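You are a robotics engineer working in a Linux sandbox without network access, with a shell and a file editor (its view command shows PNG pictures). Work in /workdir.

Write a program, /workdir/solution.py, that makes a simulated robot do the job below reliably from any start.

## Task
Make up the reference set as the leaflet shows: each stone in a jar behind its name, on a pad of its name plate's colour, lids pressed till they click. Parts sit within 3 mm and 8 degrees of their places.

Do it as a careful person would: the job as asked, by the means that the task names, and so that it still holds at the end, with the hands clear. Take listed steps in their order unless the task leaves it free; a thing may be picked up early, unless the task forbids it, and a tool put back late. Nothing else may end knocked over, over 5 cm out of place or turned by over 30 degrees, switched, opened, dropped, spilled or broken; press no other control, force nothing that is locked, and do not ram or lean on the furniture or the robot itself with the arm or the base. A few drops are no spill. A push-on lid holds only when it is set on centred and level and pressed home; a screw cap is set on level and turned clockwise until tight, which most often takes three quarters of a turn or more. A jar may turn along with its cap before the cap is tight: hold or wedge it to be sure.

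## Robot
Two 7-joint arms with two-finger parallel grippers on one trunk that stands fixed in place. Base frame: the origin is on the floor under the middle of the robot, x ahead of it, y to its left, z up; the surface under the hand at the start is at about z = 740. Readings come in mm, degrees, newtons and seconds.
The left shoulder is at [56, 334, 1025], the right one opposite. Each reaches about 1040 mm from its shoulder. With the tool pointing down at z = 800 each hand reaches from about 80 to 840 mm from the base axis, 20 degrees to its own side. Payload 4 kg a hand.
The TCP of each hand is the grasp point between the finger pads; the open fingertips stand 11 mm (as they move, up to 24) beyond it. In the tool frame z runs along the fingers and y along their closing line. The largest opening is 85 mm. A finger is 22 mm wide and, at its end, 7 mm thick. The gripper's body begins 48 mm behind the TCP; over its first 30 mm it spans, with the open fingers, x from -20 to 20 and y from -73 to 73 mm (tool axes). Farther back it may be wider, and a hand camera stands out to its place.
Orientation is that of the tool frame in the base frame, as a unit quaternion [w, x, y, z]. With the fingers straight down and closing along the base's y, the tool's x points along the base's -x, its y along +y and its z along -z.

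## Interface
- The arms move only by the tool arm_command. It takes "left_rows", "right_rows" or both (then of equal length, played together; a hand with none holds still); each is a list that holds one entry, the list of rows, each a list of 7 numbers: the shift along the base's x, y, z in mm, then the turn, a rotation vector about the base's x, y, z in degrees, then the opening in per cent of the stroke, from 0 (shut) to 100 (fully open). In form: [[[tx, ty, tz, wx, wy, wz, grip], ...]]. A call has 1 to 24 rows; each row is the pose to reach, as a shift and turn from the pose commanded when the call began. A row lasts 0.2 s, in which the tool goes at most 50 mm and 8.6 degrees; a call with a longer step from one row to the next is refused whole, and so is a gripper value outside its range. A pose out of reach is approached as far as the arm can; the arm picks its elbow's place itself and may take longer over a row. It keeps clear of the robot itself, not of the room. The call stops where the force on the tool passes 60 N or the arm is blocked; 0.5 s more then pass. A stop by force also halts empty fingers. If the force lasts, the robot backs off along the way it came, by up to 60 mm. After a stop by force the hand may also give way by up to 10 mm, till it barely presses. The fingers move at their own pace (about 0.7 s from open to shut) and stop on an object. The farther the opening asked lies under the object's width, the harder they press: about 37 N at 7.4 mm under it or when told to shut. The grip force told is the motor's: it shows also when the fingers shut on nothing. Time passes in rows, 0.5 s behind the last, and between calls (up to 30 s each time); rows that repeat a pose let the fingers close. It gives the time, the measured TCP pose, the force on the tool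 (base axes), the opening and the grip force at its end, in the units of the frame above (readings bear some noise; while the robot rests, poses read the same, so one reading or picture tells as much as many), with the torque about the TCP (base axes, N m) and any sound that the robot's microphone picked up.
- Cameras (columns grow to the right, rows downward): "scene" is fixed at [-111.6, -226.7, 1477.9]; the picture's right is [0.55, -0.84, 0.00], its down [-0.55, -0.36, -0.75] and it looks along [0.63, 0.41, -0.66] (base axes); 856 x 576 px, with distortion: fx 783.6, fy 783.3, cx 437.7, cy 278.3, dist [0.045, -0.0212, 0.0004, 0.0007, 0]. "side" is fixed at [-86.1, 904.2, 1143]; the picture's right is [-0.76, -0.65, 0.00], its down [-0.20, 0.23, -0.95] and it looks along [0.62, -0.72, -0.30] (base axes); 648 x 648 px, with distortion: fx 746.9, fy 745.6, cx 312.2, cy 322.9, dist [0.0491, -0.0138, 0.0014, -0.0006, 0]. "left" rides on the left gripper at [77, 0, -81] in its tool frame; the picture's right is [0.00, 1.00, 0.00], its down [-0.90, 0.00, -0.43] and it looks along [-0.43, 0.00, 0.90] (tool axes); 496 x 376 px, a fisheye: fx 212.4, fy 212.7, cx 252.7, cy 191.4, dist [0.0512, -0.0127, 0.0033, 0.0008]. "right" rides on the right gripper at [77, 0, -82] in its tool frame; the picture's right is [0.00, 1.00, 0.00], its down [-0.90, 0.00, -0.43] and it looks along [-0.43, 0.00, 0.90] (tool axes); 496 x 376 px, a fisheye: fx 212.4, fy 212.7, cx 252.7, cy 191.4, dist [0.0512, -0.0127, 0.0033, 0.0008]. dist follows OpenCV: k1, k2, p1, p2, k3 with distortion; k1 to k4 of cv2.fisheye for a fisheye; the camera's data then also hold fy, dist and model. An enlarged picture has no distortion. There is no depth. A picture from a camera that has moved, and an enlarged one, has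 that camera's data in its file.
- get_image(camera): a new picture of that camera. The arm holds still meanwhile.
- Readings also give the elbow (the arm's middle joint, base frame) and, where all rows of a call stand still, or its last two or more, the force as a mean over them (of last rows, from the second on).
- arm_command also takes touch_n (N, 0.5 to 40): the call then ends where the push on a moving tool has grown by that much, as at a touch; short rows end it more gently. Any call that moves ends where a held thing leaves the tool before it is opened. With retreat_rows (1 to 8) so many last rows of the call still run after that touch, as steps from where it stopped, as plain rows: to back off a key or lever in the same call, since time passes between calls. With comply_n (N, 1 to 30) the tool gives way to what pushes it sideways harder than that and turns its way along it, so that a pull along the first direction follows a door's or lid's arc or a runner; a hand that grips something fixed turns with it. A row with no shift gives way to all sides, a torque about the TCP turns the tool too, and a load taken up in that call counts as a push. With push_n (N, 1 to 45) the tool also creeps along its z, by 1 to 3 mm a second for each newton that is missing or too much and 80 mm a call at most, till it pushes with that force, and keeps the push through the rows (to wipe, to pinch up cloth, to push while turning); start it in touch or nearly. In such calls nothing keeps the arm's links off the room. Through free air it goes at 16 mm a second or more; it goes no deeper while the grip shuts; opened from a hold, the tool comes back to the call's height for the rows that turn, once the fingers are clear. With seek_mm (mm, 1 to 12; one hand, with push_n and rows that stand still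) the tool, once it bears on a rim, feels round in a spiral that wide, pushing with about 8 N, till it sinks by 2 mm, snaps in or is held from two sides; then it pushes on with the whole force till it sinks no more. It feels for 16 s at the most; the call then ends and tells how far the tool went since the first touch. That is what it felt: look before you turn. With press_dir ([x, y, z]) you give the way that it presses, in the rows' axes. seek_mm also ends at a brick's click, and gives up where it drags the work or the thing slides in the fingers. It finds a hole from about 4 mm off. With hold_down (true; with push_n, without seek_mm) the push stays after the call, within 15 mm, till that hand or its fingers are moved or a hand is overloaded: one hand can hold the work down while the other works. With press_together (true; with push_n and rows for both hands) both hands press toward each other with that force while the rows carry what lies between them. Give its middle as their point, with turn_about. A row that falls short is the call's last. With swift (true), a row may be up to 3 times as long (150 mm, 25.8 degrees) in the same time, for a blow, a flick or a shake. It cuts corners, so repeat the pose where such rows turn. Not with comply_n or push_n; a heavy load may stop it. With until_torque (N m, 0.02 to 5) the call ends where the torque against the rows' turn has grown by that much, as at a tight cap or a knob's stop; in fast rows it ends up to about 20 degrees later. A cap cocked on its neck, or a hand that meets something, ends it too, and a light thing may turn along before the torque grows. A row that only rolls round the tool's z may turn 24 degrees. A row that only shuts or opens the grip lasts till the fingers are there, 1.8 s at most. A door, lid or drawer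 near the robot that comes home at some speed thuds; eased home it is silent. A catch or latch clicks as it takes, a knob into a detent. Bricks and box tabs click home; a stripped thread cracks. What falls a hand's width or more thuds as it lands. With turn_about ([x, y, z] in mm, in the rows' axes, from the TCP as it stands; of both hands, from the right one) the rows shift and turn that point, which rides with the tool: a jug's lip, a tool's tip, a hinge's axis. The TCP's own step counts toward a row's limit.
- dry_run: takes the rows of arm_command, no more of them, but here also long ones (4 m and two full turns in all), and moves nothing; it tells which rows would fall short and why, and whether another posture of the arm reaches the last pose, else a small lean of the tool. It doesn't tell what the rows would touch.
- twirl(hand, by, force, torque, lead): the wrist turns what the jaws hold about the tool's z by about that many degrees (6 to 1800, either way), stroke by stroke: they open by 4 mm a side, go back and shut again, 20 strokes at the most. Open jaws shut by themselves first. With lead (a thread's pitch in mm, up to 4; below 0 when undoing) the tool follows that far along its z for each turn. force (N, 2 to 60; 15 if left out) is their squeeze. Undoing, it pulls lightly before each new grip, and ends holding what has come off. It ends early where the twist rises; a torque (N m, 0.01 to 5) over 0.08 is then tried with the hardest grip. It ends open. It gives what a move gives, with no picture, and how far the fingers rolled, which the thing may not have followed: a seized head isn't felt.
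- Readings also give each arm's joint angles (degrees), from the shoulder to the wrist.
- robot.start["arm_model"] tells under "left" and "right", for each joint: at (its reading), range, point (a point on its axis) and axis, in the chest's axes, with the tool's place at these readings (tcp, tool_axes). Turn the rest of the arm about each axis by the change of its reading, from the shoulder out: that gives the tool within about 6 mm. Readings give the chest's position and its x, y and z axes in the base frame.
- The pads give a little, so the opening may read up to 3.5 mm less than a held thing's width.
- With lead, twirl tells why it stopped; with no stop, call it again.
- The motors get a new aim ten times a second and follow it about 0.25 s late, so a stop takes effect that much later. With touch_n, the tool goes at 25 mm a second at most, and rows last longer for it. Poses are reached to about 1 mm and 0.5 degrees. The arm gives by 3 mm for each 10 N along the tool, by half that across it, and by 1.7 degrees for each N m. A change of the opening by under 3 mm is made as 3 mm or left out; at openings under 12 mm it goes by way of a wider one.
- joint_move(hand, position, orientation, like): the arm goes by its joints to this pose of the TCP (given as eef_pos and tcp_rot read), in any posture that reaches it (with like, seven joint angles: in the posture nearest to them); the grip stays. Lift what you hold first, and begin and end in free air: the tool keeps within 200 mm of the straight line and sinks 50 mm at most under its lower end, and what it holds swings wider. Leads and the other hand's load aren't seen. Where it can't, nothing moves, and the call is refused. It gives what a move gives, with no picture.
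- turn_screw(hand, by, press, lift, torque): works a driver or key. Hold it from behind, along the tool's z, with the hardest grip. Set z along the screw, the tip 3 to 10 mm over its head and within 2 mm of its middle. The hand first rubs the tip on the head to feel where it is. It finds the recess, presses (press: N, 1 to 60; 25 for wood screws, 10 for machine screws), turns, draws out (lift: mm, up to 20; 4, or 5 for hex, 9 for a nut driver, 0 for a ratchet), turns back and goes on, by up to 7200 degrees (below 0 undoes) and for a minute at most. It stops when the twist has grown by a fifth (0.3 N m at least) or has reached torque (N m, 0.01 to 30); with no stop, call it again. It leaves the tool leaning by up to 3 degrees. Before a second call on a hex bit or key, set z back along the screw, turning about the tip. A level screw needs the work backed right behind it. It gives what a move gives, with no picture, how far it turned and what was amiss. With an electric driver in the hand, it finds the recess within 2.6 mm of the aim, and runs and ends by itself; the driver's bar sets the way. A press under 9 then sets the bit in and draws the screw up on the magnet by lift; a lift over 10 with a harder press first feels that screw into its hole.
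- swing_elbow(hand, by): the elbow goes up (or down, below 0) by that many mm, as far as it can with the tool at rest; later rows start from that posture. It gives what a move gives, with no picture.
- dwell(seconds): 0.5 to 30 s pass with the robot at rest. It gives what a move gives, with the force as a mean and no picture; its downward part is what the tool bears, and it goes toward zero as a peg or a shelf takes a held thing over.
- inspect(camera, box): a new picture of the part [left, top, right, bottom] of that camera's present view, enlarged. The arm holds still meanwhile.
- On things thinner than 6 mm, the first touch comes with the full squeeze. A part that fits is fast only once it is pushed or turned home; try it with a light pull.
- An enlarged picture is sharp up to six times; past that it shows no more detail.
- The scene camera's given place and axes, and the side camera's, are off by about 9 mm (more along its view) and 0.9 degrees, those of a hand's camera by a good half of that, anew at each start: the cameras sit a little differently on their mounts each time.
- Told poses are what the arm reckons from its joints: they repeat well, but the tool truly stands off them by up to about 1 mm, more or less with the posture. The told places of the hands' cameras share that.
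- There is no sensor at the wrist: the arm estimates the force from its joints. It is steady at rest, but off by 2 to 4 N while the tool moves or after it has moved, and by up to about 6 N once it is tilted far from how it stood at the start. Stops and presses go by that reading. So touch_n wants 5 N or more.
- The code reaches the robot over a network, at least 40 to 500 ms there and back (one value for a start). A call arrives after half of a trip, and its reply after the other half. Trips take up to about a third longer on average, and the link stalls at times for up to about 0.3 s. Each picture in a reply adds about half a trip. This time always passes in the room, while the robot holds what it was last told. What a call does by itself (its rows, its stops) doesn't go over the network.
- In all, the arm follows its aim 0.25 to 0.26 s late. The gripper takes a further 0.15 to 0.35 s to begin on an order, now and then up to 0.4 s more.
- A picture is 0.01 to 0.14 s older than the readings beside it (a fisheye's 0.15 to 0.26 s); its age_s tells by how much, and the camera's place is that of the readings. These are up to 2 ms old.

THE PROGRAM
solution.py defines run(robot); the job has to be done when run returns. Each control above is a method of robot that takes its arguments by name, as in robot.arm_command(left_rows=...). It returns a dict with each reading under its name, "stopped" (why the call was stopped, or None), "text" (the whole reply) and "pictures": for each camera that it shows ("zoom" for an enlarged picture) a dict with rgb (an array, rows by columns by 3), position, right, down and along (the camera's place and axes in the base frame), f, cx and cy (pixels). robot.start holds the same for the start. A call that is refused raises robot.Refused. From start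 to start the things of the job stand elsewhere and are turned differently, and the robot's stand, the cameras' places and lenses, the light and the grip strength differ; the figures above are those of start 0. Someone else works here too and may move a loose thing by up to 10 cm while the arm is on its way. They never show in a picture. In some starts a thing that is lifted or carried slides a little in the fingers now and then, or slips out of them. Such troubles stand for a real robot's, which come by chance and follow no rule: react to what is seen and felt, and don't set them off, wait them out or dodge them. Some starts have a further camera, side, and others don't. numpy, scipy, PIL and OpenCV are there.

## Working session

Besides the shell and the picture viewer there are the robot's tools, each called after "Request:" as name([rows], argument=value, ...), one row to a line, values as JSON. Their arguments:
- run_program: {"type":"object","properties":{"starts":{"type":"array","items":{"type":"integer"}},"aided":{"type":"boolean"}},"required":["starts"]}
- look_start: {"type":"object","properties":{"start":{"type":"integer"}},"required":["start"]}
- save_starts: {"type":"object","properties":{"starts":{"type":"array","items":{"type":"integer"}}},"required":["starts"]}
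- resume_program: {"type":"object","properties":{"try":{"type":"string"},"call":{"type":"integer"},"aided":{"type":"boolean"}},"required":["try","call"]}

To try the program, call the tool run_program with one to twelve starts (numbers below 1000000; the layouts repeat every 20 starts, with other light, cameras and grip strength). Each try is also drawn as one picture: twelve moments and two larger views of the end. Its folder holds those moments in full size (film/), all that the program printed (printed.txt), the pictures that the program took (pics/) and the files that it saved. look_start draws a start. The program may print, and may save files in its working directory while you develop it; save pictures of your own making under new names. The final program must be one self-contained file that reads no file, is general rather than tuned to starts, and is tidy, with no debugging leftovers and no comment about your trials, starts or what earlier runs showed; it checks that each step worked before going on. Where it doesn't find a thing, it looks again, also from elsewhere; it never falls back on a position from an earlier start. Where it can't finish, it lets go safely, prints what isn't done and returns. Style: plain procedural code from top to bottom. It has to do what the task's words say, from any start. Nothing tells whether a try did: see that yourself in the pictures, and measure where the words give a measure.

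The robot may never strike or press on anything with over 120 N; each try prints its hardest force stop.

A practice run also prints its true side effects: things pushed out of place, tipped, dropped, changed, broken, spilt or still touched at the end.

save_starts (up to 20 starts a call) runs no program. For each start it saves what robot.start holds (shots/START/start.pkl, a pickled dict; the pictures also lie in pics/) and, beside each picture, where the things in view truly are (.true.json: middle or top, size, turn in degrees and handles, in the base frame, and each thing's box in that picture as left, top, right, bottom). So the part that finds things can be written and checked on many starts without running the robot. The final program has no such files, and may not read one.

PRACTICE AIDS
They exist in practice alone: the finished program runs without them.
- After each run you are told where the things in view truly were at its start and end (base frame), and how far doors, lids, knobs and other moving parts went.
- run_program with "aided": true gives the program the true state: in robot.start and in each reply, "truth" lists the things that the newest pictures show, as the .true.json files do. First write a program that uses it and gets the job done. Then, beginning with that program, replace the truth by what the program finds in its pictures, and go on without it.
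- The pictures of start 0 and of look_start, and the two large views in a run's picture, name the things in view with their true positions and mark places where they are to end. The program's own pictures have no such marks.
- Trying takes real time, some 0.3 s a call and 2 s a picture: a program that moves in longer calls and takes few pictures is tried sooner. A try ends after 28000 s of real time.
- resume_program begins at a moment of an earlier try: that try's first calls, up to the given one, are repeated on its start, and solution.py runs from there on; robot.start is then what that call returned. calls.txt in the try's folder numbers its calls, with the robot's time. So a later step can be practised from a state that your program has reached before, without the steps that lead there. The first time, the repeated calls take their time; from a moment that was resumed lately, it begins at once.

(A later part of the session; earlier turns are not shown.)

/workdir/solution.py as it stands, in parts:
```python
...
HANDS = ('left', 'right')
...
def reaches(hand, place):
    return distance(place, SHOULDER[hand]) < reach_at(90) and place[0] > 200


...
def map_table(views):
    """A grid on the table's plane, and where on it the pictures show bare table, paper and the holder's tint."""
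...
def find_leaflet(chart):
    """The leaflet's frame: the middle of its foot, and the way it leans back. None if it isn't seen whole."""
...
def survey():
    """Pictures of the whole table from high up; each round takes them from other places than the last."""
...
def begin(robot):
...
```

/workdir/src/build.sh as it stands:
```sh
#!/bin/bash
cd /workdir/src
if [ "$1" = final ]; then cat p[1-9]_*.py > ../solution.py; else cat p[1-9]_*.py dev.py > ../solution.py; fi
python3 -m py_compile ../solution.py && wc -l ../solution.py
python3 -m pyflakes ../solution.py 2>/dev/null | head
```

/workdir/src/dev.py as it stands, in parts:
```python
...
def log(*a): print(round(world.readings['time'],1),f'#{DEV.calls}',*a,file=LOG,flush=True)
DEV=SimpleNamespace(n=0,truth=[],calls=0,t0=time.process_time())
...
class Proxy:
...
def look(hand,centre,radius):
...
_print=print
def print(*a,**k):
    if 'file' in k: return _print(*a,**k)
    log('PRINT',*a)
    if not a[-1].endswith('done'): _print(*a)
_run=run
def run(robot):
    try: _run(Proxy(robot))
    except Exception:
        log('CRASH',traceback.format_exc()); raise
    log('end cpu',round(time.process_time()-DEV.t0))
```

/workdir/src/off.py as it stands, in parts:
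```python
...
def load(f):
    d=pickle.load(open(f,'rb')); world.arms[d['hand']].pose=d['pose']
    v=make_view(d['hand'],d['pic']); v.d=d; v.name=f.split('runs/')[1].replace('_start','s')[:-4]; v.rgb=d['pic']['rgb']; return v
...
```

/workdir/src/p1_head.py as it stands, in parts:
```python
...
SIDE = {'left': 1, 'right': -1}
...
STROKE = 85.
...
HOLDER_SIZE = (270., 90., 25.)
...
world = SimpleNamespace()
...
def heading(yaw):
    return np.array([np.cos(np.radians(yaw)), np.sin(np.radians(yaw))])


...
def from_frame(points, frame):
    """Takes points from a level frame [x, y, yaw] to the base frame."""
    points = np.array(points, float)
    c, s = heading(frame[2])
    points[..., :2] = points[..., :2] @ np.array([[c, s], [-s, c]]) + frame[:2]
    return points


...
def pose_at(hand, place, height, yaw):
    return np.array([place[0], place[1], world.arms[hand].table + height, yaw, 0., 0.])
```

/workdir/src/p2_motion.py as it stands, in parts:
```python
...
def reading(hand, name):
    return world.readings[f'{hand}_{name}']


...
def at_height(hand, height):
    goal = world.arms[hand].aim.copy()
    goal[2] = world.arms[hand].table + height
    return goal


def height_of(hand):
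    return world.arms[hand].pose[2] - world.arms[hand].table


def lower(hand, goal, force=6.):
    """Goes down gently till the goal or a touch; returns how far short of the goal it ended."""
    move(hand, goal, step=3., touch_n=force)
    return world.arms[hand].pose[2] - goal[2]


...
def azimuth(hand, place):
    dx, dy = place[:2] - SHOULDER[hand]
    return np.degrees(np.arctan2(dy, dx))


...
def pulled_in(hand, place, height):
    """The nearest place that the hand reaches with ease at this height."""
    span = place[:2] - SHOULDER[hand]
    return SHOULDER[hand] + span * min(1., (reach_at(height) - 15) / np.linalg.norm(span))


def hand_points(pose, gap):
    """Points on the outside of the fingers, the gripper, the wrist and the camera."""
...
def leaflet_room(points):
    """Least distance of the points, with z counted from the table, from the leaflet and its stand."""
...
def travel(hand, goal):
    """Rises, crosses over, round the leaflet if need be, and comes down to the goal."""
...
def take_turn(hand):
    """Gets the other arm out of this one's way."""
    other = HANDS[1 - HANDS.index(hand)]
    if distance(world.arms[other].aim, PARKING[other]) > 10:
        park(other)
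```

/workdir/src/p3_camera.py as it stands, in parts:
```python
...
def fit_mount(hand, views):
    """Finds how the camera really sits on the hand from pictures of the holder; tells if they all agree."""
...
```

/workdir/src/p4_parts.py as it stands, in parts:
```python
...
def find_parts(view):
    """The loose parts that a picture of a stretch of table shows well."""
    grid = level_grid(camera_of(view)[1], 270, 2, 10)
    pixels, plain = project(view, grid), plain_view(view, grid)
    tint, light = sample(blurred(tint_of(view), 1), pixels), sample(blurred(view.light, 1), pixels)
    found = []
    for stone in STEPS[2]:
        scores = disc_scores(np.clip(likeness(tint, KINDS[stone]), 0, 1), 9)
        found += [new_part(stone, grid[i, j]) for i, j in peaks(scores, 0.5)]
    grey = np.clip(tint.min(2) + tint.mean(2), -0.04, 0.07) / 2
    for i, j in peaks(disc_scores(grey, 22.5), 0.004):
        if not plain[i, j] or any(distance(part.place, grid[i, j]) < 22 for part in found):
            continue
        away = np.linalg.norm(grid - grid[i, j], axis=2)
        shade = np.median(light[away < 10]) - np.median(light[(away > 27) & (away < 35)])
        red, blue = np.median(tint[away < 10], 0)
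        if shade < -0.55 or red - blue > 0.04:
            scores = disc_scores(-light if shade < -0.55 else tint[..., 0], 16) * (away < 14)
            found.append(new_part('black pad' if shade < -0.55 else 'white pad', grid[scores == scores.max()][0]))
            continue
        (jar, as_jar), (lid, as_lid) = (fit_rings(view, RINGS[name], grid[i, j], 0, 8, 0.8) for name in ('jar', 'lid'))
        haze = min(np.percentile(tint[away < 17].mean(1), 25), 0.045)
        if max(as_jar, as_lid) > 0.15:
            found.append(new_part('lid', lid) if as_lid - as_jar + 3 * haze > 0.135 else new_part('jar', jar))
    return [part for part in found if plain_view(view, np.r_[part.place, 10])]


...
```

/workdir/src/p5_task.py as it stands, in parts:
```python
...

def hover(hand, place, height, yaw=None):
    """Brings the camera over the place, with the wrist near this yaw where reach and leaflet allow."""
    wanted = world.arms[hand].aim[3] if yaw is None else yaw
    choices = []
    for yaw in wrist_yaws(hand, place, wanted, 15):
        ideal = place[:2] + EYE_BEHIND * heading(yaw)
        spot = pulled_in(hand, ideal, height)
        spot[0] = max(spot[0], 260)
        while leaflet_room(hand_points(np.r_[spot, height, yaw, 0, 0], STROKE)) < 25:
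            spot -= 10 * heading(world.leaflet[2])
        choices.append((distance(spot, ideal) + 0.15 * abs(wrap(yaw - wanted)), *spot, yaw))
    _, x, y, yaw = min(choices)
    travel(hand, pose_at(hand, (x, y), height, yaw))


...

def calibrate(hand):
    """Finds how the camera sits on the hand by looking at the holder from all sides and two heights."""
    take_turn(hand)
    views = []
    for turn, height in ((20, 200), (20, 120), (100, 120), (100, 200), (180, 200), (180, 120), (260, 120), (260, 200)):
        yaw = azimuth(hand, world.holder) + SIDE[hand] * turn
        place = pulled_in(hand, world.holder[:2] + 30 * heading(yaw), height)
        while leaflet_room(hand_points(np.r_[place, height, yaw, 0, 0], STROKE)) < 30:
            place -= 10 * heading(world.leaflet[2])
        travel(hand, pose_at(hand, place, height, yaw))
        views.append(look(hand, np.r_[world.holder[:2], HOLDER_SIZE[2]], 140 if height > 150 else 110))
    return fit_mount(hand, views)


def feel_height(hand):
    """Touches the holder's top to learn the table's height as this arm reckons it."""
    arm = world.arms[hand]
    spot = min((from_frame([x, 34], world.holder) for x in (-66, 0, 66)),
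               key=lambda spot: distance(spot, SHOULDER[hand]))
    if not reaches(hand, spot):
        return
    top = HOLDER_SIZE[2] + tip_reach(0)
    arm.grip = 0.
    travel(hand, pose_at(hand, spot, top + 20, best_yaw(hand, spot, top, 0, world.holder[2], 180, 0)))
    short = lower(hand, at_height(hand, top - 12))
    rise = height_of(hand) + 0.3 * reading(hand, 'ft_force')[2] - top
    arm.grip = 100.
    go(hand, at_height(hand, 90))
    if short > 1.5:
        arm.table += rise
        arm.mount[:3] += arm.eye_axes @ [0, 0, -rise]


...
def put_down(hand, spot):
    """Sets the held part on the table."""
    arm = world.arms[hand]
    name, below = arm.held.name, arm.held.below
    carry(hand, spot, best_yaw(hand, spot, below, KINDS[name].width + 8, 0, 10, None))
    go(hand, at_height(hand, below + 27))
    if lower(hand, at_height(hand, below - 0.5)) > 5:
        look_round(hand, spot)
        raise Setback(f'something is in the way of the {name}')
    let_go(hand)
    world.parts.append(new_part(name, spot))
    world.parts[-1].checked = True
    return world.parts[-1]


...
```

Request:
run_program(starts=[0,1,3,15], aided=true)

```text
start 0: the program ran to its end; ended at 1448 s after 800 calls; force stops 0; side effects: ref jar is still touched; picture: runs/013_start0/film.png
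truly, at the start (base frame, mm): jar holder middle [422.0, 216.0, 752.0], turned -122.0 degrees; gem jar middle [441.0, 443.0, 751.0], turned -95.0 degrees; jar pad middle [577.0, 220.0, 751.0], turned 5.0 degrees; jade stone middle [525.0, -59.0, 746.0], turned -58.0 degrees; gem jar middle [469.0, 545.0, 751.0], turned -93.0 degrees; jar pad middle [615.0, 357.0, 751.0], turned -90.0 degrees; amber stone middle [584.0, 145.0, 746.0], turned 90.0 degrees; gem jar middle [514.0, 413.0, 751.0], turned -88.0 degrees; jar pad middle [640.0, 138.0, 751.0], turned -22.0 degrees; lapis stone middle [430.0, 38.0, 745.0], turned -47.0 degrees; gem jar middle [577.0, 540.0, 751.0], turned -103.0 degrees; jar pad middle [573.0, 298.0, 751.0], turned -121.0 degrees; agate stone middle [470.0, -31.0, 746.0], turned 6.0 degrees; jar lid middle [400.0, -41.0, 752.0], turned -128.0 degrees; jar lid middle [680.0, -113.0, 752.0], turned -65.0 degrees; jar lid middle [588.0, -79.0, 752.0], turned -84.0 degrees
truly, at the end (base frame, mm): jar holder middle [422.0, 216.0, 752.0], turned -122.0 degrees; gem jar middle [267.0, 645.0, 921.0], turned -169.0 degrees; jar pad middle [577.0, 220.0, 751.0], turned 5.0 degrees; jade stone middle [525.0, -59.0, 746.0], turned -58.0 degrees; gem jar middle [449.0, 239.0, 767.0], turned -90.0 degrees; jar pad middle [615.0, 357.0, 751.0], turned -90.0 degrees; amber stone middle [584.0, 145.0, 746.0], turned 90.0 degrees; gem jar middle [483.0, 295.0, 767.0], turned -88.0 degrees; jar pad middle [640.0, 138.0, 751.0], turned -22.0 degrees; lapis stone middle [430.0, 38.0, 745.0], turned -47.0 degrees; gem jar middle [391.0, 175.0, 776.0], turned -119.0 degrees; jar pad middle [573.0, 298.0, 751.0], turned -121.0 degrees; agate stone middle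 [470.0, -31.0, 746.0], turned 6.0 degrees; jar lid middle [400.0, -41.0, 752.0], turned -128.0 degrees; jar lid middle [680.0, -113.0, 752.0], turned -65.0 degrees; jar lid middle [588.0, -79.0, 752.0], turned -84.0 degrees
Setback: the jar is not where it was seen
Setback: the jar would not go into its place
Setback: something is in the way of the jar
Setback: the left hand was stopped: stopped in row 11 (left hand): the held thing left the tool; the commanded pose is now the measured one
Setback: the jar is not where it was seen
Setback: the jar would not go into its place
Setback: the jar would not go into its place
Setback: the jar would not go into its place
Setback: the jar would not go into its place
Setback: the jar would not go into its place
Setback: the jar would not go into its place
Setback: the jar would not go into its place
Setback: the left hand was stopped: stopped in row 5 (left hand): the held thing left the tool; the commanded pose is now the measured one
Setback: the jar would not go into its place
Setback: the jar would not go into its place
Setback: the jar would not go into its place
Setback: something is in the way of the jar
Setback: the jar would not go into its place
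Setback: the jar would not go into its place
Setback: something is in the way of the jar
Setback: something is in the way of the jar
Setback: something is in the way of the jar
Setback: something is in the way of the jar
Setback: something is in the way of the jar
JADE: not done, lacks white pad, jade, lid
AMBER: not done, lacks black pad, amber, lid
LAPIS: not done, lacks jar, white pad, lapis, lid
AGATE: not done, lacks jar, black pad, agate, lid

start 1: the program ran to its end; ended at 1036 s after 773 calls; force stops 0; side effects: none; picture: runs/013_start1/film.png
truly, at the start (base frame, mm): jar holder middle [494.0, 128.0, 752.0], turned 159.0 degrees; gem jar middle [456.0, 316.0, 751.0], turned -118.0 degrees; jar pad middle [599.0, 284.0, 751.0], turned -92.0 degrees; jade stone middle [633.0, -81.0, 746.0], turned -156.0 degrees; gem jar middle [549.0, 378.0, 751.0], turned -112.0 degrees; jar pad middle [681.0, 273.0, 751.0], turned 16.0 degrees; amber stone middle [424.0, -10.0, 746.0], turned -76.0 degrees; gem jar middle [624.0, 385.0, 751.0], turned -117.0 degrees; jar pad middle [698.0, 84.0, 751.0], turned -105.0 degrees; lapis stone middle [623.0, -38.0, 745.0], turned 151.0 degrees; gem jar middle [573.0, 501.0, 751.0], turned -97.0 degrees; jar pad middle [700.0, 139.0, 751.0], turned 15.0 degrees; agate stone middle [485.0, -40.0, 746.0], turned 38.0 degrees; jar lid middle [477.0, -155.0, 752.0], turned -113.0 degrees; jar lid middle [605.0, -163.0, 752.0], turned -75.0 degrees; jar lid middle [717.0, -100.0, 752.0], turned -110.0 degrees
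truly, at the end (base frame, mm): jar holder middle [494.0, 128.0, 752.0], turned 159.0 degrees; gem jar middle [521.0, 107.0, 767.0], turned -147.0 degrees; jar pad middle [458.0, 131.0, 771.0], turned -98.0 degrees; jade stone middle [412.0, 127.0, 772.0], turned 149.0 degrees; gem jar middle [583.0, 83.0, 767.0], turned -111.0 degrees; jar pad middle [399.0, 154.0, 771.0], turned 11.0 degrees; amber stone middle [521.0, 108.0, 784.0], turned -21.0 degrees; gem jar middle [459.0, 131.0, 767.0], turned -129.0 degrees; jar pad middle [583.0, 83.0, 771.0], turned -124.0 degrees; lapis stone middle [459.0, 131.0, 783.0], turned 145.0 degrees; gem jar middle [398.0, 154.0, 767.0], turned -119.0 degrees; jar pad middle [521.0, 106.0, 771.0], turned 3.0 degrees; agate stone middle [398.0, 154.0, 784.0], turned -21.0 degrees; jar lid middle [477.0, -155.0, 752.0], turned -113.0 degrees; jar lid middle [605.0, -163.0, 752.0], turned -75.0 degrees; jar lid middle [717.0, -100.0, 752.0], turned -110.0 degrees
Setback: the fingers did not get hold of the jar
Setback: the jar is not where it was seen
Setback: the white pad would not go into its place
Setback: the white pad would not go into its place
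Setback: the jade would not go into its place
Setback: the jade would not go into its place
Setback: the jade would not go into its place
Setback: the jade would not go into its place
Setback: the jade would not go into its place
Setback: the jade would not go into its place
Setback: the left hand was stopped: stopped in row 6 (left hand): the held thing left the tool; the commanded pose is now the measured one
Setback: no jade is in sight and in reach
JADE: not done, lacks jade, lid
AMBER: not done, lacks lid
LAPIS: not done, lacks lid
AGATE: not done, lacks lid

start 3: the program ran to its end; ended at 499 s after 347 calls; force stops 0; side effects: none; picture: runs/013_start3/film.png
truly, at the start (base frame, mm): jar holder middle [630.0, 209.0, 752.0], turned -90.0 degrees; gem jar middle [497.0, 328.0, 751.0], turned -64.0 degrees; jar pad middle [712.0, 291.0, 751.0], turned 101.0 degrees; jade stone middle [691.0, 24.0, 746.0], turned -119.0 degrees; gem jar middle [523.0, 496.0, 751.0], turned -111.0 degrees; jar pad middle [709.0, 405.0, 751.0], turned -77.0 degrees; amber stone middle [524.0, 179.0, 746.0], turned -75.0 degrees; gem jar middle [642.0, 434.0, 751.0], turned 152.0 degrees; jar pad middle [725.0, 149.0, 751.0], turned -91.0 degrees; lapis stone middle [648.0, -3.0, 745.0], turned -38.0 degrees; gem jar middle [727.0, 536.0, 751.0], turned -86.0 degrees; jar pad middle [720.0, 215.0, 751.0], turned -56.0 degrees; agate stone middle [528.0, 6.0, 746.0], turned -6.0 degrees; jar lid middle [472.0, 10.0, 752.0], turned -88.0 degrees; jar lid middle [606.0, -75.0, 752.0], turned 96.0 degrees; jar lid middle [715.0, -58.0, 752.0], turned -65.0 degrees
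truly, at the end (base frame, mm): jar holder middle [630.0, 209.0, 752.0], turned -90.0 degrees; gem jar middle [497.0, 328.0, 751.0], turned -64.0 degrees; jar pad middle [712.0, 291.0, 751.0], turned 101.0 degrees; jade stone middle [691.0, 24.0, 746.0], turned -119.0 degrees; gem jar middle [523.0, 496.0, 751.0], turned -111.0 degrees; jar pad middle [709.0, 405.0, 751.0], turned -77.0 degrees; amber stone middle [524.0, 179.0, 746.0], turned -75.0 degrees; gem jar middle [642.0, 434.0, 751.0], turned 152.0 degrees; jar pad middle [725.0, 149.0, 751.0], turned -91.0 degrees; lapis stone middle [648.0, -3.0, 745.0], turned -38.0 degrees; gem jar middle [727.0, 536.0, 751.0], turned -86.0 degrees; jar pad middle [720.0, 215.0, 751.0], turned -56.0 degrees; agate stone middle [528.0, 6.0, 746.0], turned -6.0 degrees; jar lid middle [472.0, 10.0, 752.0], turned -88.0 degrees; jar lid middle [606.0, -75.0, 752.0], turned 96.0 degrees; jar lid middle [715.0, -58.0, 752.0], turned -65.0 degrees
Setback: the jar is not where it was seen
Setback: the jar is not where it was seen
Setback: the jar is not where it was seen
Setback: the jar is not where it was seen
Setback: the jar is not where it was seen
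Setback: the jar is not where it was seen
Setback: the jar is not where it was seen
Setback: the jar is not where it was seen
Setback: the jar is not where it was seen
Setback: the jar is not where it was seen
Setback: the jar is not where it was seen
Setback: the jar is not where it was seen
Setback: the jar is not where it was seen
Setback: the jar is not where it was seen
Setback: the jar is not where it was seen
Setback: the jar is not where it was seen
Setback: the jar is not where it was seen
Setback: the jar is not where it was seen
Setback: the jar is not where it was seen
Setback: the jar is not where it was seen
Setback: the jar is not where it was seen
Setback: the jar is not where it was seen
Setback: the jar is not where it was seen
Setback: the jar is not where it was seen
Setback: the jar is not where it was seen
Setback: the jar is not where it was seen
Setback: the jar is not where it was seen
Setback: the jar is not where it was seen
Setback: the jar is not where it was seen
Setback: the jar is not where it was seen
Setback: the jar is not where it was seen
Setback: the jar is not where it was seen
JADE: not done, lacks jar, white pad, jade, lid
AMBER: not done, lacks jar, black pad, amber, lid
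LAPIS: not done, lacks jar, white pad, lapis, lid
AGATE: not done, lacks jar, black pad, agate, lid

start 15: the program ran to its end; ended at 1131 s after 682 calls; force stops 1, the hardest at 60 N; side effects: none; picture: runs/013_start15/film.png
truly, at the start (base frame, mm): jar holder middle [408.0, 165.0, 752.0], turned 91.0 degrees; gem jar middle [425.0, 376.0, 751.0], turned 155.0 degrees; jar pad middle [510.0, 305.0, 751.0], turned -53.0 degrees; jade stone middle [553.0, -113.0, 746.0], turned -133.0 degrees; gem jar middle [452.0, 460.0, 751.0], turned -125.0 degrees; jar pad middle [638.0, 229.0, 751.0], turned -94.0 degrees; amber stone middle [491.0, -34.0, 746.0], turned -118.0 degrees; gem jar middle [619.0, 370.0, 751.0], turned -118.0 degrees; jar pad middle [537.0, 176.0, 751.0], turned -75.0 degrees; lapis stone middle [660.0, 36.0, 745.0], turned -34.0 degrees; gem jar middle [544.0, 495.0, 751.0], turned -70.0 degrees; jar pad middle [640.0, 152.0, 751.0], turned -77.0 degrees; agate stone middle [498.0, -96.0, 746.0], turned 55.0 degrees; jar lid middle [416.0, -64.0, 752.0], turned -105.0 degrees; jar lid middle [639.0, -174.0, 752.0], turned -1.0 degrees; jar lid middle [615.0, -100.0, 752.0], turned -56.0 degrees
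truly, at the end (base frame, mm): jar holder middle [412.0, 166.0, 752.0], turned 91.0 degrees; gem jar middle [401.0, 199.0, 767.0], turned -172.0 degrees; jar pad middle [510.0, 305.0, 751.0], turned -53.0 degrees; jade stone middle [553.0, -113.0, 746.0], turned -133.0 degrees; gem jar middle [400.0, 266.0, 767.0], turned -151.0 degrees; jar pad middle [638.0, 229.0, 751.0], turned -94.0 degrees; amber stone middle [491.0, -34.0, 746.0], turned -118.0 degrees; gem jar middle [416.0, 125.0, 789.0], turned 175.0 degrees; jar pad middle [537.0, 176.0, 751.0], turned -75.0 degrees; lapis stone middle [660.0, 36.0, 745.0], turned -34.0 degrees; gem jar middle [402.0, 133.0, 767.0], turned 127.0 degrees; jar pad middle [640.0, 152.0, 751.0], turned -77.0 degrees; agate stone middle [498.0, -96.0, 746.0], turned 55.0 degrees; jar lid middle [416.0, -64.0, 752.0], turned -105.0 degrees; jar lid middle [639.0, -174.0, 752.0], turned -1.0 degrees; jar lid middle [615.0, -100.0, 752.0], turned -56.0 degrees
Setback: the jar is not where it was seen
Setback: the jar is not where it was seen
Setback: the jar would not go into its place
Setback: the jar is not where it was seen
Setback: the jar would not go into its place
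Setback: the jar is not where it was seen
Setback: the jar is not where it was seen
Setback: the jar would not go into its place
Setback: the jar is not where it was seen
Setback: the jar is not in its place
Setback: the jar is not where it was seen
Setback: the jar would not go into its place
Setback: the jar would not go into its place
Setback: the jar is not where it was seen
Setback: the jar would not go into its place
Setback: the jar would not go into its place
Setback: the jar is not where it was seen
Setback: the jar is not in its place
Setback: what looked like a jar is a lid
Setback: the right hand fell short
Setback: the right hand fell short
Setback: the right hand fell short
Setback: the jar is not where it was seen
Setback: the right hand fell short
JADE: not done, lacks jar, white pad, jade, lid
AMBER: not done, lacks jar, black pad, amber, lid
LAPIS: not done, lacks white pad, lapis, lid
AGATE: not done, lacks jar, black pad, agate, lid
```

```bash
cd /workdir; head -24 runs/013_start3/log.txt | cut -c1-420; echo; head -60 runs/013_start0/log.txt | cut -c1-330
```

```text
0.0 #0 survey 0
32.3 #23 find_holder left [632. 208.   0.] True [629.55 210.36 269.57] ([630.0, 209.0, 752.0], -90.0, 0)
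54.1 #40 calibrate left True [  8.27   2.1   -6.49   0.36   5.57 -11.28] [630.09 208.08 256.92]
66.5 #44    lower short 13.0 h50.2 gap 0.0/25.3 F[0.4, 1.8, 1.8]
67.7 #45 table left 741.54
97.8 #64 calibrate right False [0. 0. 0. 0. 0. 0.] [630.09 208.08 256.92]
106.7 #67 find_holder right [630.09 208.08 256.92] True [630.34 206.56 269.57] ([630.0, 209.0, 752.0], -90.0, 0)
133.8 #85 calibrate right True [-0.04 -1.54  0.31  0.49 -0.14  0.64] [630.41 208.91 270.23]
133.8 #85 table right 740.0
133.8 #85 ready [778.54 302.33  -2.  ] 21 aga[525,5] amb[509,163] bla[714,191] jad[688,23] jad[642,15] jar[466,320] jar[529,477] jar[470,359] jar[533,516] jar[634,429] jar[740,509] jar[523,352] jar[687,420] jar[517,313] lap[648,-3] lid[606,-76] lid[471,9] lid[715,-58] lid[420,9] whi[708,121] whi[728,267]
133.8 #85 == jar 0
133.8 #85  pick left jar [634.27 429.14]
156.7 #94    measure v36 None score 0.07 None
160.5 #97  look_round v37 [636.68 422.32] aga[525,5] amb[509,163] bla[714,191] bla[699,378] jad[688,23] jad[642,15] jar[466,320] jar[529,477] jar[475,352] jar[538,510] jar[640,421]? jar[745,502] jar[523,352] jar[687,420] jar[517,313] lap[648,-3] lid[606,-76] lid[471,9] lid[715,-58] lid[420,9] whi[708,121] whi[728,267]
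160.5 #97 PRINT Setback: the jar is not where it was seen
160.5 #97 == jar 0
160.5 #97  pick left jar [687.21 420.5 ]
166.5 #102    measure v39 None score 0.05 None
170.3 #105  look_round v40 [687.21 420.5 ] aga[525,5] amb[509,163] bla[714,191] bla[699,393] jad[688,23] jad[642,15] jar[466,320] jar[529,477] jar[475,352] jar[538,510] jar[640,436]? jar[744,516] jar[523,352] jar[517,313] lap[648,-3] lid[606,-76] lid[471,9] lid[715,-58] lid[420,9] whi[708,121] whi[728,267]
170.3 #105 PRINT Setback: the jar is not where it was seen
170.3 #105 == jar 0
170.3 #105  pick left jar [517.27 312.62]
176.8 #110    measure v42 None score 0.09 (array([-20.27,  15.38,   0.  ]), -64.0, 0)
180.5 #113  look_round v43 [517.27 312.62] aga[525,5] amb[509,163] bla[714,191] bla[699,393] jad[688,23] jad[642,15] jar[466,320] jar[529,477] jar[475,352] jar[538,510] jar[744,516] jar[523,352] jar[492,327] jar[555,484] jar[654,397] lap[648,-3] lid[606,-76] lid[471,9] lid[715,-58] lid[420,9] whi[708,121] whi[728,267]

0.0 #0 survey 0
38.3 #23 find_holder left [436. 232.   0.] True [425.17 209.33 238.71] ([422.0, 216.0, 752.0], -122.0, 0)
65.8 #40 calibrate left True [ 3.   -2.47 -4.38 -0.49 -1.48  2.64] [422.32 215.54 241.72]
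80.0 #44    lower short 11.8 h49.0 gap 0.0/30.1 F[-1.3, 0.4, 1.0]
81.7 #45 table left 740.1
118.1 #64 calibrate right True [-0.33  1.88  4.33  0.18 -0.37  1.58] [422.46 216.62 239.82]
128.6 #67    lower short 11.8 h49.0 gap 0.0/27.9 F[0.3, -0.1, 1.2]
130.3 #68 table right 740.16
130.3 #68 ready [729.16 208.96  -8.  ] 18 aga[468,-30] amb[586,155] bla[568,307] bla[610,357] jad[526,-58] jar[443,431] jar[466,535] jar[572,539] jar[503,415] jar[428,441] lap[440,39] lid[402,-41] lid[590,-74] lid[683,-111] lid[644,39] whi[645,-421] whi[648,139] whi[582,227]
130.3 #68 == jar 0
130.3 #68  pick left jar [502.74 415.3 ]
151.7 #76    measure v27 None score 0.06 None
156.4 #79  look_round v28 [516.45 415.27] aga[468,-30] amb[586,155] bla[622,366] jad[526,-58] jar[442,440] jar[464,543] jar[571,545] jar[428,441] jar[600,460] lap[440,39] lid[402,-41] lid[590,-74] lid[683,-111] lid[644,39] whi[645,-421] whi[648,139] whi[582,227]
156.4 #79 PRINT Setback: the jar is not where it was seen
156.4 #79 == jar 0
156.4 #79  pick left jar [442.07 439.86]
165.0 #84    measure v30 [ 0.33 -3.5   0.  ] score 0.38 (array([-0.44, -1.19,  0.  ]), -95.0, 0)
170.0 #86    lower short -0.1 h33.4 gap 59.2/0.0 F[-1.7, 1.9, 0.2]
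172.7 #87  grip h33.7 gap 44.9/35.8 F[-1.8, 1.6, 0.5] [0.55 0.   0.  ]
176.5 #90    holder v31 False 0 [-1.92 -3.28 -0.73]
181.8 #93 find_holder left [422.46 216.62 239.82] True [422.39 218.74 241.75] ([422.0, 216.0, 752.0], -122.0, 0)
189.2 #97    holder v33 False 0 [-2.3   1.26  0.82]
194.6 #100 find_holder left [422.39 218.74 241.75] True [422.33 218.76 241.73] ([422.0, 216.0, 752.0], -122.0, 0)
201.8 #104    holder v35 False 0 [-1.88  1.81  0.27]
207.1 #107 find_holder left [422.33 218.76 241.73] True [422.3  218.57 241.73] ([422.0, 216.0, 752.0], -122.0, 0)
214.4 #111    holder v37 False 0 [-1.55  1.31  1.34]
219.9 #114 find_holder left [422.3  218.57 241.73] True [422.2  218.69 241.74] ([422.0, 216.0, 752.0], -122.0, 0)
219.9 #114 PRINT Setback: the jar would not go into its place
219.9 #114  put_down left [300. 216.]
231.3 #119    lower short 7.8 h41.0 gap 39.3/18.3 F[-0.1, 1.4, 1.6]
236.2 #122  look_round v39 [300. 216.] aga[468,-30] amb[586,155] bla[622,366] jad[526,-58] jar[464,549] jar[570,551] jar[428,441] jar[600,460] lap[440,39] lid[402,-41] lid[590,-74] lid[683,-111] lid[644,39] whi[645,-421] whi[648,139] whi[582,227]
236.2 #122 PRINT Setback: something is in the way of the jar
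236.2 #122  put_down left [252. 152.]
247.3 #127    lower short 7.7 h40.9 gap 39.3/17.3 F[-1.4, 1.3, 0.8]
249.6 #129    ['heard: thud']
249.6 #129    stopped stopped in row 11 (left hand): the held thing left the tool; the commanded pose is now the measured one
252.4 #129 PRINT Setback: the left hand was stopped: stopped in row 11 (left hand): the held thing left the tool; the commanded pose is now the measured one
256.5 #132  look_round v40 [275.8 143.4] aga[468,-30] amb[586,155] bla[622,366] jad[526,-58] jar[464,549] jar[570,551] jar[428,441] jar[600,460] lap[440,39] lid[402,-41] lid[590,-74] lid[683,-111] lid[644,39] lid[276,122] whi[645,-421] whi[648,139] whi[582,227]
256.5 #132 == jar 0
256.5 #132  pick left jar [428.34 441.06]
265.5 #137    measure v42 None score 0.04 None
270.1 #140  look_round v43 [428.34 441.06] aga[468,-30] amb[586,155] bla[622,366] jad[526,-58] jar[466,546] jar[570,551] jar[600,460] lap[440,39] lid[402,-41] lid[590,-74] lid[683,-111] lid[644,39] lid[276,122] whi[645,-421] whi[648,139] whi[582,227]
270.1 #140 PRINT Setback: the jar is not where it was seen
270.1 #140 == jar 0
270.1 #140  pick left jar [599.65 460.02]
278.3 #145    measure v45 [-4.35 -1.07  0.  ] score 0.35 (array([-2.63,  0.2 ,  0.  ]), -89.0, 0)
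280.7 #147    measure v46 [-0.17  0.27  0.  ] score 0.37 (array([1.72, 1.27, 0.  ]), -89.0, 0)
285.7 #149    lower short -0.1 h33.4 gap 58.8/0.1 F[-0.6, 1.7, 1.5]
288.1 #150  grip h33.7 gap 44.4/32.7 F[-0.4, 1.6, 1.5] [-0.08  0.    0.  ]
292.1 #153    holder v47 False 0 [-0.76 -3.98  0.22]
296.8 #156 find_holder left [422.2  218.69 241.74] True [425.54 216.13 241.71] ([422.0, 216.0, 752.0], -122.0, 0)
303.3 #160    holder v49 True 2 [-0.24 -3.95  0.03]
303.3 #161    measure v50 [-2.03 -0.32  0.  ] score 0.26 (array([ 0.1,  0.6, -0.1]), -88.0, 0)
303.3 #161  hold [0.1  2.06 0.  ] h70.8 gap 44.4/32.5 F[0.0, 2.1, 0.0]
308.7 #163    lower short 2.0 h49.7 gap 44.4/32.9 F[-1.1, 2.8, 2.1]
308.7 #164    holder v51 True 2 [ 0.13 -0.12 -0.06]
314.8 #168    holder v52 True 2 [4.46 1.22 0.02]
314.8 #169    measure v53 [0.22 0.65 0.  ] score 0.45 (array([-2.61, -0.71,  0.  ]), -88.0, 0)
314.8 #169 == jar 1
314.8 #169  pick left jar [468.23 536.97]
```

```bash
cd /workdir; grep -v -E "look_round" runs/013_start1/log.txt | sed -n '1,8p;55,125p' | cut -c1-200; grep -E "calib|table" runs/013_start15/log.txt
```

```text
0.0 #0 survey 0
28.6 #23 find_holder left [500. 124.   0.] True [496.43 125.13 158.83] ([494.0, 128.0, 752.0], 159.0, 0)
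48.2 #40 calibrate left True [ 4.21 -2.76 -1.09 -0.21  0.09 -1.04] [493.48 128.44 157.87]
56.6 #43    lower short 11.5 h48.7 gap 0.0/29.3 F[-1.3, -1.6, 1.6]
58.1 #44 table left 739.98
85.5 #63 calibrate right True [ 2.88  0.01  0.21 -0.08 -0.37  1.73] [493.39 128.55 160.67]
92.3 #66    lower short 11.9 h49.1 gap 0.0/27.9 F[0.7, -1.8, 5.1]
93.6 #67 table right 741.43
206.4 #154    measure v53 [0.64 0.09 0.  ] score 0.38 (array([ 1.1 , -0.57,  0.  ]), -129.0, 0)
206.4 #154 == jar 3
206.4 #154  pick left jar [574.78 503.35]
215.0 #160    measure v55 [ 1.97 -0.97  0.  ] score 0.42 (array([ 1.94, -1.11,  0.  ]), -97.0, 0)
218.7 #162    lower short 0.4 h33.9 gap 59.6/0.1 F[-0.7, -1.3, 2.1]
220.3 #163  grip h34.0 gap 45.1/26.8 F[-0.8, -1.1, 2.6] [-0.05  0.    0.  ]
224.6 #166    holder v56 True 3 [-0.46 -2.75 -0.16]
224.6 #167    measure v57 [-0.27 -0.42  0.  ] score 0.24 (array([ 0.4, -0.3,  0.5]), -119.0, 0)
224.6 #167  hold [-0.38 -0.32  0.  ] h83.5 gap 45.1/26.7 F[0.0, -1.8, -0.7]
228.1 #169    lower short 2.3 h50.3 gap 45.1/26.8 F[-1.6, -0.9, 0.4]
228.1 #170    holder v58 True 3 [ 0.26 -0.04 -0.  ]
232.5 #174    holder v59 True 2 [-0.13  1.39  0.14]
232.5 #175    measure v60 [ 0.59 -0.09  0.  ] score 0.39 (array([ 0.56, -1.06,  0.  ]), -119.0, 0)
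232.5 #175 == white pad 0
232.5 #175  pick left white pad [699.89  79.16]
240.5 #181    measure v62 [1.88 0.3  0.  ] score 0.55 (array([1.08, 0.68, 0.  ]), -105.0, 0)
244.0 #183    lower short 0.0 h35.4 gap 46.0/0.1 F[-0.7, -0.1, 1.0]
247.1 #185  grip h35.8 gap 28.3/3.2 F[-0.3, -0.3, 1.8] [-0.46  0.    0.  ]
250.1 #188    holder v63 False 1 [ 2.25  3.29 -0.05]
253.8 #191 find_holder left [492.91 127.   157.86] True [492.52 128.96 157.91] ([494.0, 128.0, 752.0], 159.0, 0)
259.1 #195    holder v65 False 1 [ 2.69  1.29 -0.08]
262.7 #198 find_holder left [492.52 128.96 157.91] True [492.28 128.65 157.89] ([494.0, 128.0, 752.0], 159.0, 0)
268.0 #202    holder v67 False 1 [ 2.84  1.66 -0.01]
271.7 #205 find_holder left [492.28 128.65 157.89] True [492.3  128.69 157.89] ([494.0, 128.0, 752.0], 159.0, 0)
277.1 #209    holder v69 False 1 [ 3.01  1.55 -0.11]
280.8 #212 find_holder left [492.3  128.69 157.89] True [492.33 128.83 157.92] ([494.0, 128.0, 752.0], 159.0, 0)
280.8 #212 PRINT Setback: the white pad would not go into its place
280.8 #212  put_down left [524. 232.]
289.8 #217    lower short 0.5 h35.8 gap 27.9/2.7 F[-1.8, -1.7, 0.2]
292.7 #219 == white pad 0
292.7 #219  pick left white pad [524. 232.]
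299.0 #225    measure v72 [ 0.3  -0.94  0.  ] score 0.47 (array([-0.89, -1.51,  0.  ]), -119.0, 0)
302.5 #227    lower short 0.0 h35.4 gap 46.0/0.0 F[-0.5, -1.8, -0.4]
305.4 #229  grip h35.9 gap 28.3/3.2 F[-0.7, -1.6, 1.7] [0.02 0.   0.  ]
308.5 #232    holder v73 False 1 [ 2.97  0.95 -0.14]
312.2 #235 find_holder left [492.33 128.83 157.92] True [492.35 128.94 157.91] ([494.0, 128.0, 752.0], 159.0, 0)
317.5 #239    holder v75 False 1 [ 2.84  1.42 -0.12]
321.2 #242 find_holder left [492.35 128.94 157.91] True [492.44 128.65 157.9 ] ([494.0, 128.0, 752.0], 159.0, 0)
326.4 #246    holder v77 False 1 [ 2.48  1.25 -0.16]
330.1 #249 find_holder left [492.44 128.65 157.9 ] True [492.24 128.88 157.9 ] ([494.0, 128.0, 752.0], 159.0, 0)
335.4 #253    holder v79 False 1 [ 2.67  1.39 -0.09]
339.1 #256 find_holder left [492.24 128.88 157.9 ] True [492.19 129.   157.91] ([494.0, 128.0, 752.0], 159.0, 0)
339.1 #256 PRINT Setback: the white pad would not go into its place
339.1 #256  put_down left [524. 232.]
348.1 #261    lower short 0.3 h35.7 gap 28.3/2.6 F[-0.5, -1.3, 2.0]
351.0 #263 == white pad 0
351.0 #263  pick left white pad [524. 232.]
357.5 #269    measure v82 [-0.38 -1.15  0.  ] score 0.48 (array([-0.6 , -1.96,  0.  ]), -120.0, 0)
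361.0 #271    lower short 0.1 h35.5 gap 46.0/0.0 F[-0.2, -2.2, -0.4]
364.1 #273  grip h35.9 gap 27.9/2.4 F[-0.2, -2.2, 0.8] [0.13 0.   0.  ]
367.3 #276    holder v83 False 1 [ 2.8   1.25 -0.15]
370.9 #279 find_holder left [492.19 129.   157.91] True [492.57 129.12 157.89] ([494.0, 128.0, 752.0], 159.0, 0)
376.4 #283    holder v85 True 1 [ 2.44  1.01 -0.17]
376.4 #283  hold [0.13 0.   0.  ] h85.2 gap 27.9/2.6 F[-2.1, -0.9, 0.4]
379.6 #285    lower short 0.0 h62.9 gap 27.9/2.9 F[-0.6, -0.9, 0.8]
379.6 #286    holder v86 True 2 [0.26 0.11 0.17]
384.1 #290    holder v87 True 3 [-1.88  0.17 -0.04]
384.1 #291    measure v88 [ 0.14 -0.01  0.  ] score 0.35 (array([ 1.7 , -0.81,  0.  ]), -124.0, 0)
384.1 #291 == black pad 1
384.1 #291  pick left black pad [700.92 139.32]
390.9 #297    measure v90 [0.74 1.19 0.  ] score 0.50 (array([-0.32,  0.01,  0.  ]), 15.0, 0)
394.5 #299    lower short -0.3 h35.1 gap 46.0/0.0 F[-1.1, -1.3, 0.3]
397.7 #301  grip h35.6 gap 28.3/3.2 F[-1.3, -1.3, 1.0] [0.25 0.   0.  ]
401.0 #304    holder v91 True 2 [ 1.39 -1.76 -0.03]
401.0 #304  hold [0.25 0.   0.  ] h89.3 gap 28.3/2.9 F[-1.7, -3.1, -0.5]
404.3 #306    lower short 0.0 h62.6 gap 28.3/3.1 F[-2.0, -2.5, 0.1]
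404.3 #307    holder v92 True 3 [-0.27  0.02  0.03]
408.7 #311    holder v93 True 4 [-1.34  0.94  0.01]
408.7 #312    measure v94 [ 0.58 -1.12  0.  ] score 0.42 (array([ 1.03, -1.91,  0.  ]), 3.0, 0)
408.7 #312 == white pad 2
408.7 #312 survey 1
47.9 #40 calibrate left True [-5.57  4.13 -0.91 -0.09 -2.35  5.3 ] [408.08 165.    96.85]
59.6 #44 table left 739.26
87.0 #63 calibrate right False [0. 0. 0. 0. 0. 0.] [408.08 165.    96.85]
120.2 #84 calibrate right True [-2.76  1.64  9.86 -0.4  -0.    0.06] [408.45 164.47  91.09]
131.2 #88 table right 739.56
```

```bash
cd /workdir/src; python3 - <<'E'
s=open('p5_task.py').read()
a=s.index("def calibrate"); b=s.index("def feel_height")
s=s[:a]+'''def calibrate(hand):
    """Finds how the camera sits on the hand by looking at the holder from all sides, near and far."""
    take_turn(hand)
    views = []
    for turn, height, *offset in ((20, 200, 10, 50), (20, 120, 25, -30), (100, 120, 100, 30), (100, 200, 10, -60),
                                  (180, 200, 140, -50), (180, 120, 100, 30), (260, 120, 25, -30), (260, 200, 120, 60)):
        yaw = azimuth(hand, world.holder) + SIDE[hand] * turn
        travel(hand, pose_at(hand, safe_spot(hand, from_frame(offset, [*world.holder[:2], yaw]), height, yaw), height, yaw))
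        views.append(look(hand, np.r_[world.holder[:2], HOLDER_SIZE[2]], 140 if height > 150 else 110))
    return fit_mount(hand, views)


'''+s[b:]
s=s.replace('''        spot = pulled_in(hand, ideal, height)
        spot[0] = max(spot[0], 260)
        while leaflet_room(hand_points(np.r_[spot, height, yaw, 0, 0], STROKE)) < 25:
            spot -= 10 * heading(world.leaflet[2])
''','''        spot = safe_spot(hand, ideal, height, yaw)
''')
s=s.replace('''def hover(hand''','''def safe_spot(hand, place, height, yaw):
    """The place, or the next best one that is within reach and keeps the hand off the trunk and the leaflet."""
    spot = pulled_in(hand, np.maximum(place, [280, -np.inf]), height)
    while leaflet_room(hand_points(np.r_[spot, height, yaw, 0, 0], STROKE)) < 25:
        spot -= 10 * heading(world.leaflet[2])
    return spot


def hover(hand''')
s=s.replace("    rise = height_of(hand) + 0.3 * reading(hand, 'ft_force')[2] - top\n","    rise = height_of(hand) + 0.2 - top\n")
s=s.replace("    if lower(hand, at_height(hand, below - 0.5)) > 5:","    if lower(hand, at_height(hand, below - 0.5)) > 10.5:")
open('p5_task.py','w').write(s)
s=open('p4_parts.py').read()
s=s.replace('''        shade = np.median(light[away < 10]) - np.median(light[(away > 27) & (away < 35)])
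''','''        around = (away > 27) & (away < 35)
        if np.median(np.abs(tint[around]).max(1)) > 0.06:
            continue
        shade = np.median(light[away < 10]) - np.median(light[around])
''')
open('p4_parts.py','w').write(s)
s=open('dev.py').read()
s=s.replace("    if not a[-1].endswith('done'): _print(*a)\n","    DEV.said=getattr(DEV,'said',0)+a[0].startswith('Setback')\n")
s=s.replace("    log('end cpu'","    _print(world.layers,'setbacks',DEV.said)\n    log('end cpu'")
open('dev.py','w').write(s)
E
./build.sh; grep -v -E "look_round" ../runs/013_start15/log.txt | grep -B6 -A3 -E "fell short|stopped" | cut -c1-200 | head -50; tail -3 ../runs/013_start15/log.txt
```

```text
1287 ../solution.py
419.0 #295    lower short 7.5 h55.3 gap 44.0/34.3 F[-1.9, 1.8, 0.3]
431.6 #297    lower short 6.0 h53.8 gap 44.0/33.9 F[-2.4, 1.8, -1.0]
434.0 #300    holder v94 True 3 [-0.2  -4.02 -0.02]
434.0 #301    measure v95 [-0.68 -4.76  0.  ] score 0.17 (array([-0.1,  0.4,  4.9]), -77.0, 1)
434.0 #301  hold [3.93 2.77 0.  ] h70.9 gap 44.0/33.8 F[-3.6, 1.7, -1.4]
437.2 #303    lower short 6.1 h53.9 gap 44.0/34.0 F[-2.6, 1.6, -1.0]
437.2 #304    stopped stopped in row 2 (left hand): the force on the tool passed its limit at 60 N (the readings are from after the 
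445.4 #305    lower short 0.2 h48.0 gap 44.0/34.4 F[-2.0, 2.7, 0.7]
445.4 #306    holder v96 True 3 [-0.66  0.58 -0.12]
449.9 #310    holder v97 False 0 [1.83 1.19 0.24]
--
983.3 #602 survey 1
1023.4 #622  pick right lid [ 639.87 -174.  ]
1039.7 #629    measure v185 [ 0.37 -0.01  0.  ] score 0.42 (array([-0.64,  0.52,  0.  ]), -1.0, 0)
1039.7 #629 PRINT Setback: what looked like a jar is a lid
1039.7 #629 == jar 3
1039.7 #629 survey 2
1048.7 #636 PRINT Setback: the right hand fell short
1048.7 #636 == jar 3
1048.7 #636 survey 3
1061.2 #643 PRINT Setback: the right hand fell short
1061.2 #643 == jar 3
1061.2 #643 survey 4
1072.3 #650 PRINT Setback: the right hand fell short
1072.3 #650 == jar 3
1072.3 #650 survey 5
1108.5 #670  pick left lid [581.34 100.14]
1114.9 #673 PRINT Setback: the jar is not where it was seen
1114.9 #673 == jar 3
1114.9 #673 survey 6
1128.1 #681 PRINT Setback: the right hand fell short
1131.3 #682 PRINT JADE: not done, lacks jar, white pad, jade, lid
1131.3 #682 PRINT AMBER: not done, lacks jar, black pad, amber, lid
1131.3 #682 PRINT LAPIS: not done, lacks white pad, lapis, lid
1131.3 #682 PRINT LAPIS: not done, lacks white pad, lapis, lid
1131.3 #682 PRINT AGATE: not done, lacks jar, black pad, agate, lid
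1131.3 #682 end cpu 55
```

```bash
cd /workdir/src; cat >> dev.py <<'E'
_go=go
def go(hand,goal):
    try: _go(hand,goal)
    except Setback:
        log('   GO FAILED',hand,goal,world.arms[hand].pose,reading(hand,'joint angles'),[l[:200] for l in world.readings['text'].split('\n') if not l.startswith(('left_','right_','chest','time'))]); raise
E
./build.sh; cat >> ../solution.py <<'E'
def run(robot):
    begin(Proxy(robot))
    for k in range(5):
        try: survey()
        except Setback as e: log(e)
    for hand in HANDS:
      for x in (270,400,700):
        for y in (334,100,560,-100):
            p=np.array([x,y*SIDE[hand]],float)
            if not reaches(hand,p): continue
            for h,t in ((210,0),(105,120),(230,240)):
                try:
                    take_turn(hand); hover(hand,p,h,azimuth(hand,p)+SIDE[hand]*(20+t))
                except Setback as e: log(p,h,t,e)
E
```

```text
1292 ../solution.py
```

```bash
cd /workdir; sed -i 's/^    for hand in HANDS:\n      for x/XX/' solution.py; python3 - <<'E'
s=open('/workdir/solution.py').read()
s=s.replace("    begin(Proxy(robot))\n    for k in range(5):","    begin(Proxy(robot)); world.leaflet=find_leaflet(map_table(survey()))\n    for k in range(4):")
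open('/workdir/solution.py','w').write(s)
E
```

```text
(no output)
```

Request:
run_program(starts=[15], aided=true)

```text
start 15: the program ran to its end; ended at 542 s after 243 calls; force stops 0; side effects: none; picture: runs/014_start15/film.png
truly, at the start (base frame, mm): jar holder middle [408.0, 165.0, 752.0], turned 91.0 degrees; gem jar middle [425.0, 376.0, 751.0], turned 155.0 degrees; jar pad middle [510.0, 305.0, 751.0], turned -53.0 degrees; jade stone middle [553.0, -113.0, 746.0], turned -133.0 degrees; gem jar middle [452.0, 460.0, 751.0], turned -125.0 degrees; jar pad middle [638.0, 229.0, 751.0], turned -94.0 degrees; amber stone middle [491.0, -34.0, 746.0], turned -118.0 degrees; gem jar middle [619.0, 370.0, 751.0], turned -118.0 degrees; jar pad middle [537.0, 176.0, 751.0], turned -75.0 degrees; lapis stone middle [660.0, 36.0, 745.0], turned -34.0 degrees; gem jar middle [544.0, 495.0, 751.0], turned -70.0 degrees; jar pad middle [640.0, 152.0, 751.0], turned -77.0 degrees; agate stone middle [498.0, -96.0, 746.0], turned 55.0 degrees; jar lid middle [416.0, -64.0, 752.0], turned -105.0 degrees; jar lid middle [639.0, -174.0, 752.0], turned -1.0 degrees; jar lid middle [615.0, -100.0, 752.0], turned -56.0 degrees
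truly, at the end (base frame, mm): jar holder middle [408.0, 165.0, 752.0], turned 91.0 degrees; gem jar middle [425.0, 376.0, 751.0], turned 155.0 degrees; jar pad middle [510.0, 305.0, 751.0], turned -53.0 degrees; jade stone middle [553.0, -113.0, 746.0], turned -133.0 degrees; gem jar middle [452.0, 460.0, 751.0], turned -125.0 degrees; jar pad middle [638.0, 229.0, 751.0], turned -94.0 degrees; amber stone middle [491.0, -34.0, 746.0], turned -118.0 degrees; gem jar middle [619.0, 370.0, 751.0], turned -118.0 degrees; jar pad middle [537.0, 176.0, 751.0], turned -75.0 degrees; lapis stone middle [660.0, 36.0, 745.0], turned -34.0 degrees; gem jar middle [544.0, 495.0, 751.0], turned -70.0 degrees; jar pad middle [640.0, 152.0, 751.0], turned -77.0 degrees; agate stone middle [498.0, -96.0, 746.0], turned 55.0 degrees; jar lid middle [416.0, -64.0, 752.0], turned -105.0 degrees; jar lid middle [639.0, -174.0, 752.0], turned -1.0 degrees; jar lid middle [615.0, -100.0, 752.0], turned -56.0 degrees
```

```bash
cd /workdir; cut -c1-480 runs/014_start15/log.txt | head -40; python3 -c "
import pickle
d=pickle.load(open('shots/0/start.pkl','rb'))
for h in ('left','right'):
  m=d['arm_model'][h]; print(h,[j['range'] for j in (m['joints'] if 'joints' in m else m)])"
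```

```text
0.0 #0 survey 0
25.0 #20 survey 1
61.3 #39 survey 2
86.4 #57 survey 3
119.5 #76 survey 4Traceback (most recent call last):
  File "<string>", line 5, in <module>
    m=d['arm_model'][h]; print(h,[j['range'] for j in (m['joints'] if 'joints' in m else m)])
                                  ~^^^^^^^^^
TypeError: string indices must be integers, not 'str'
```

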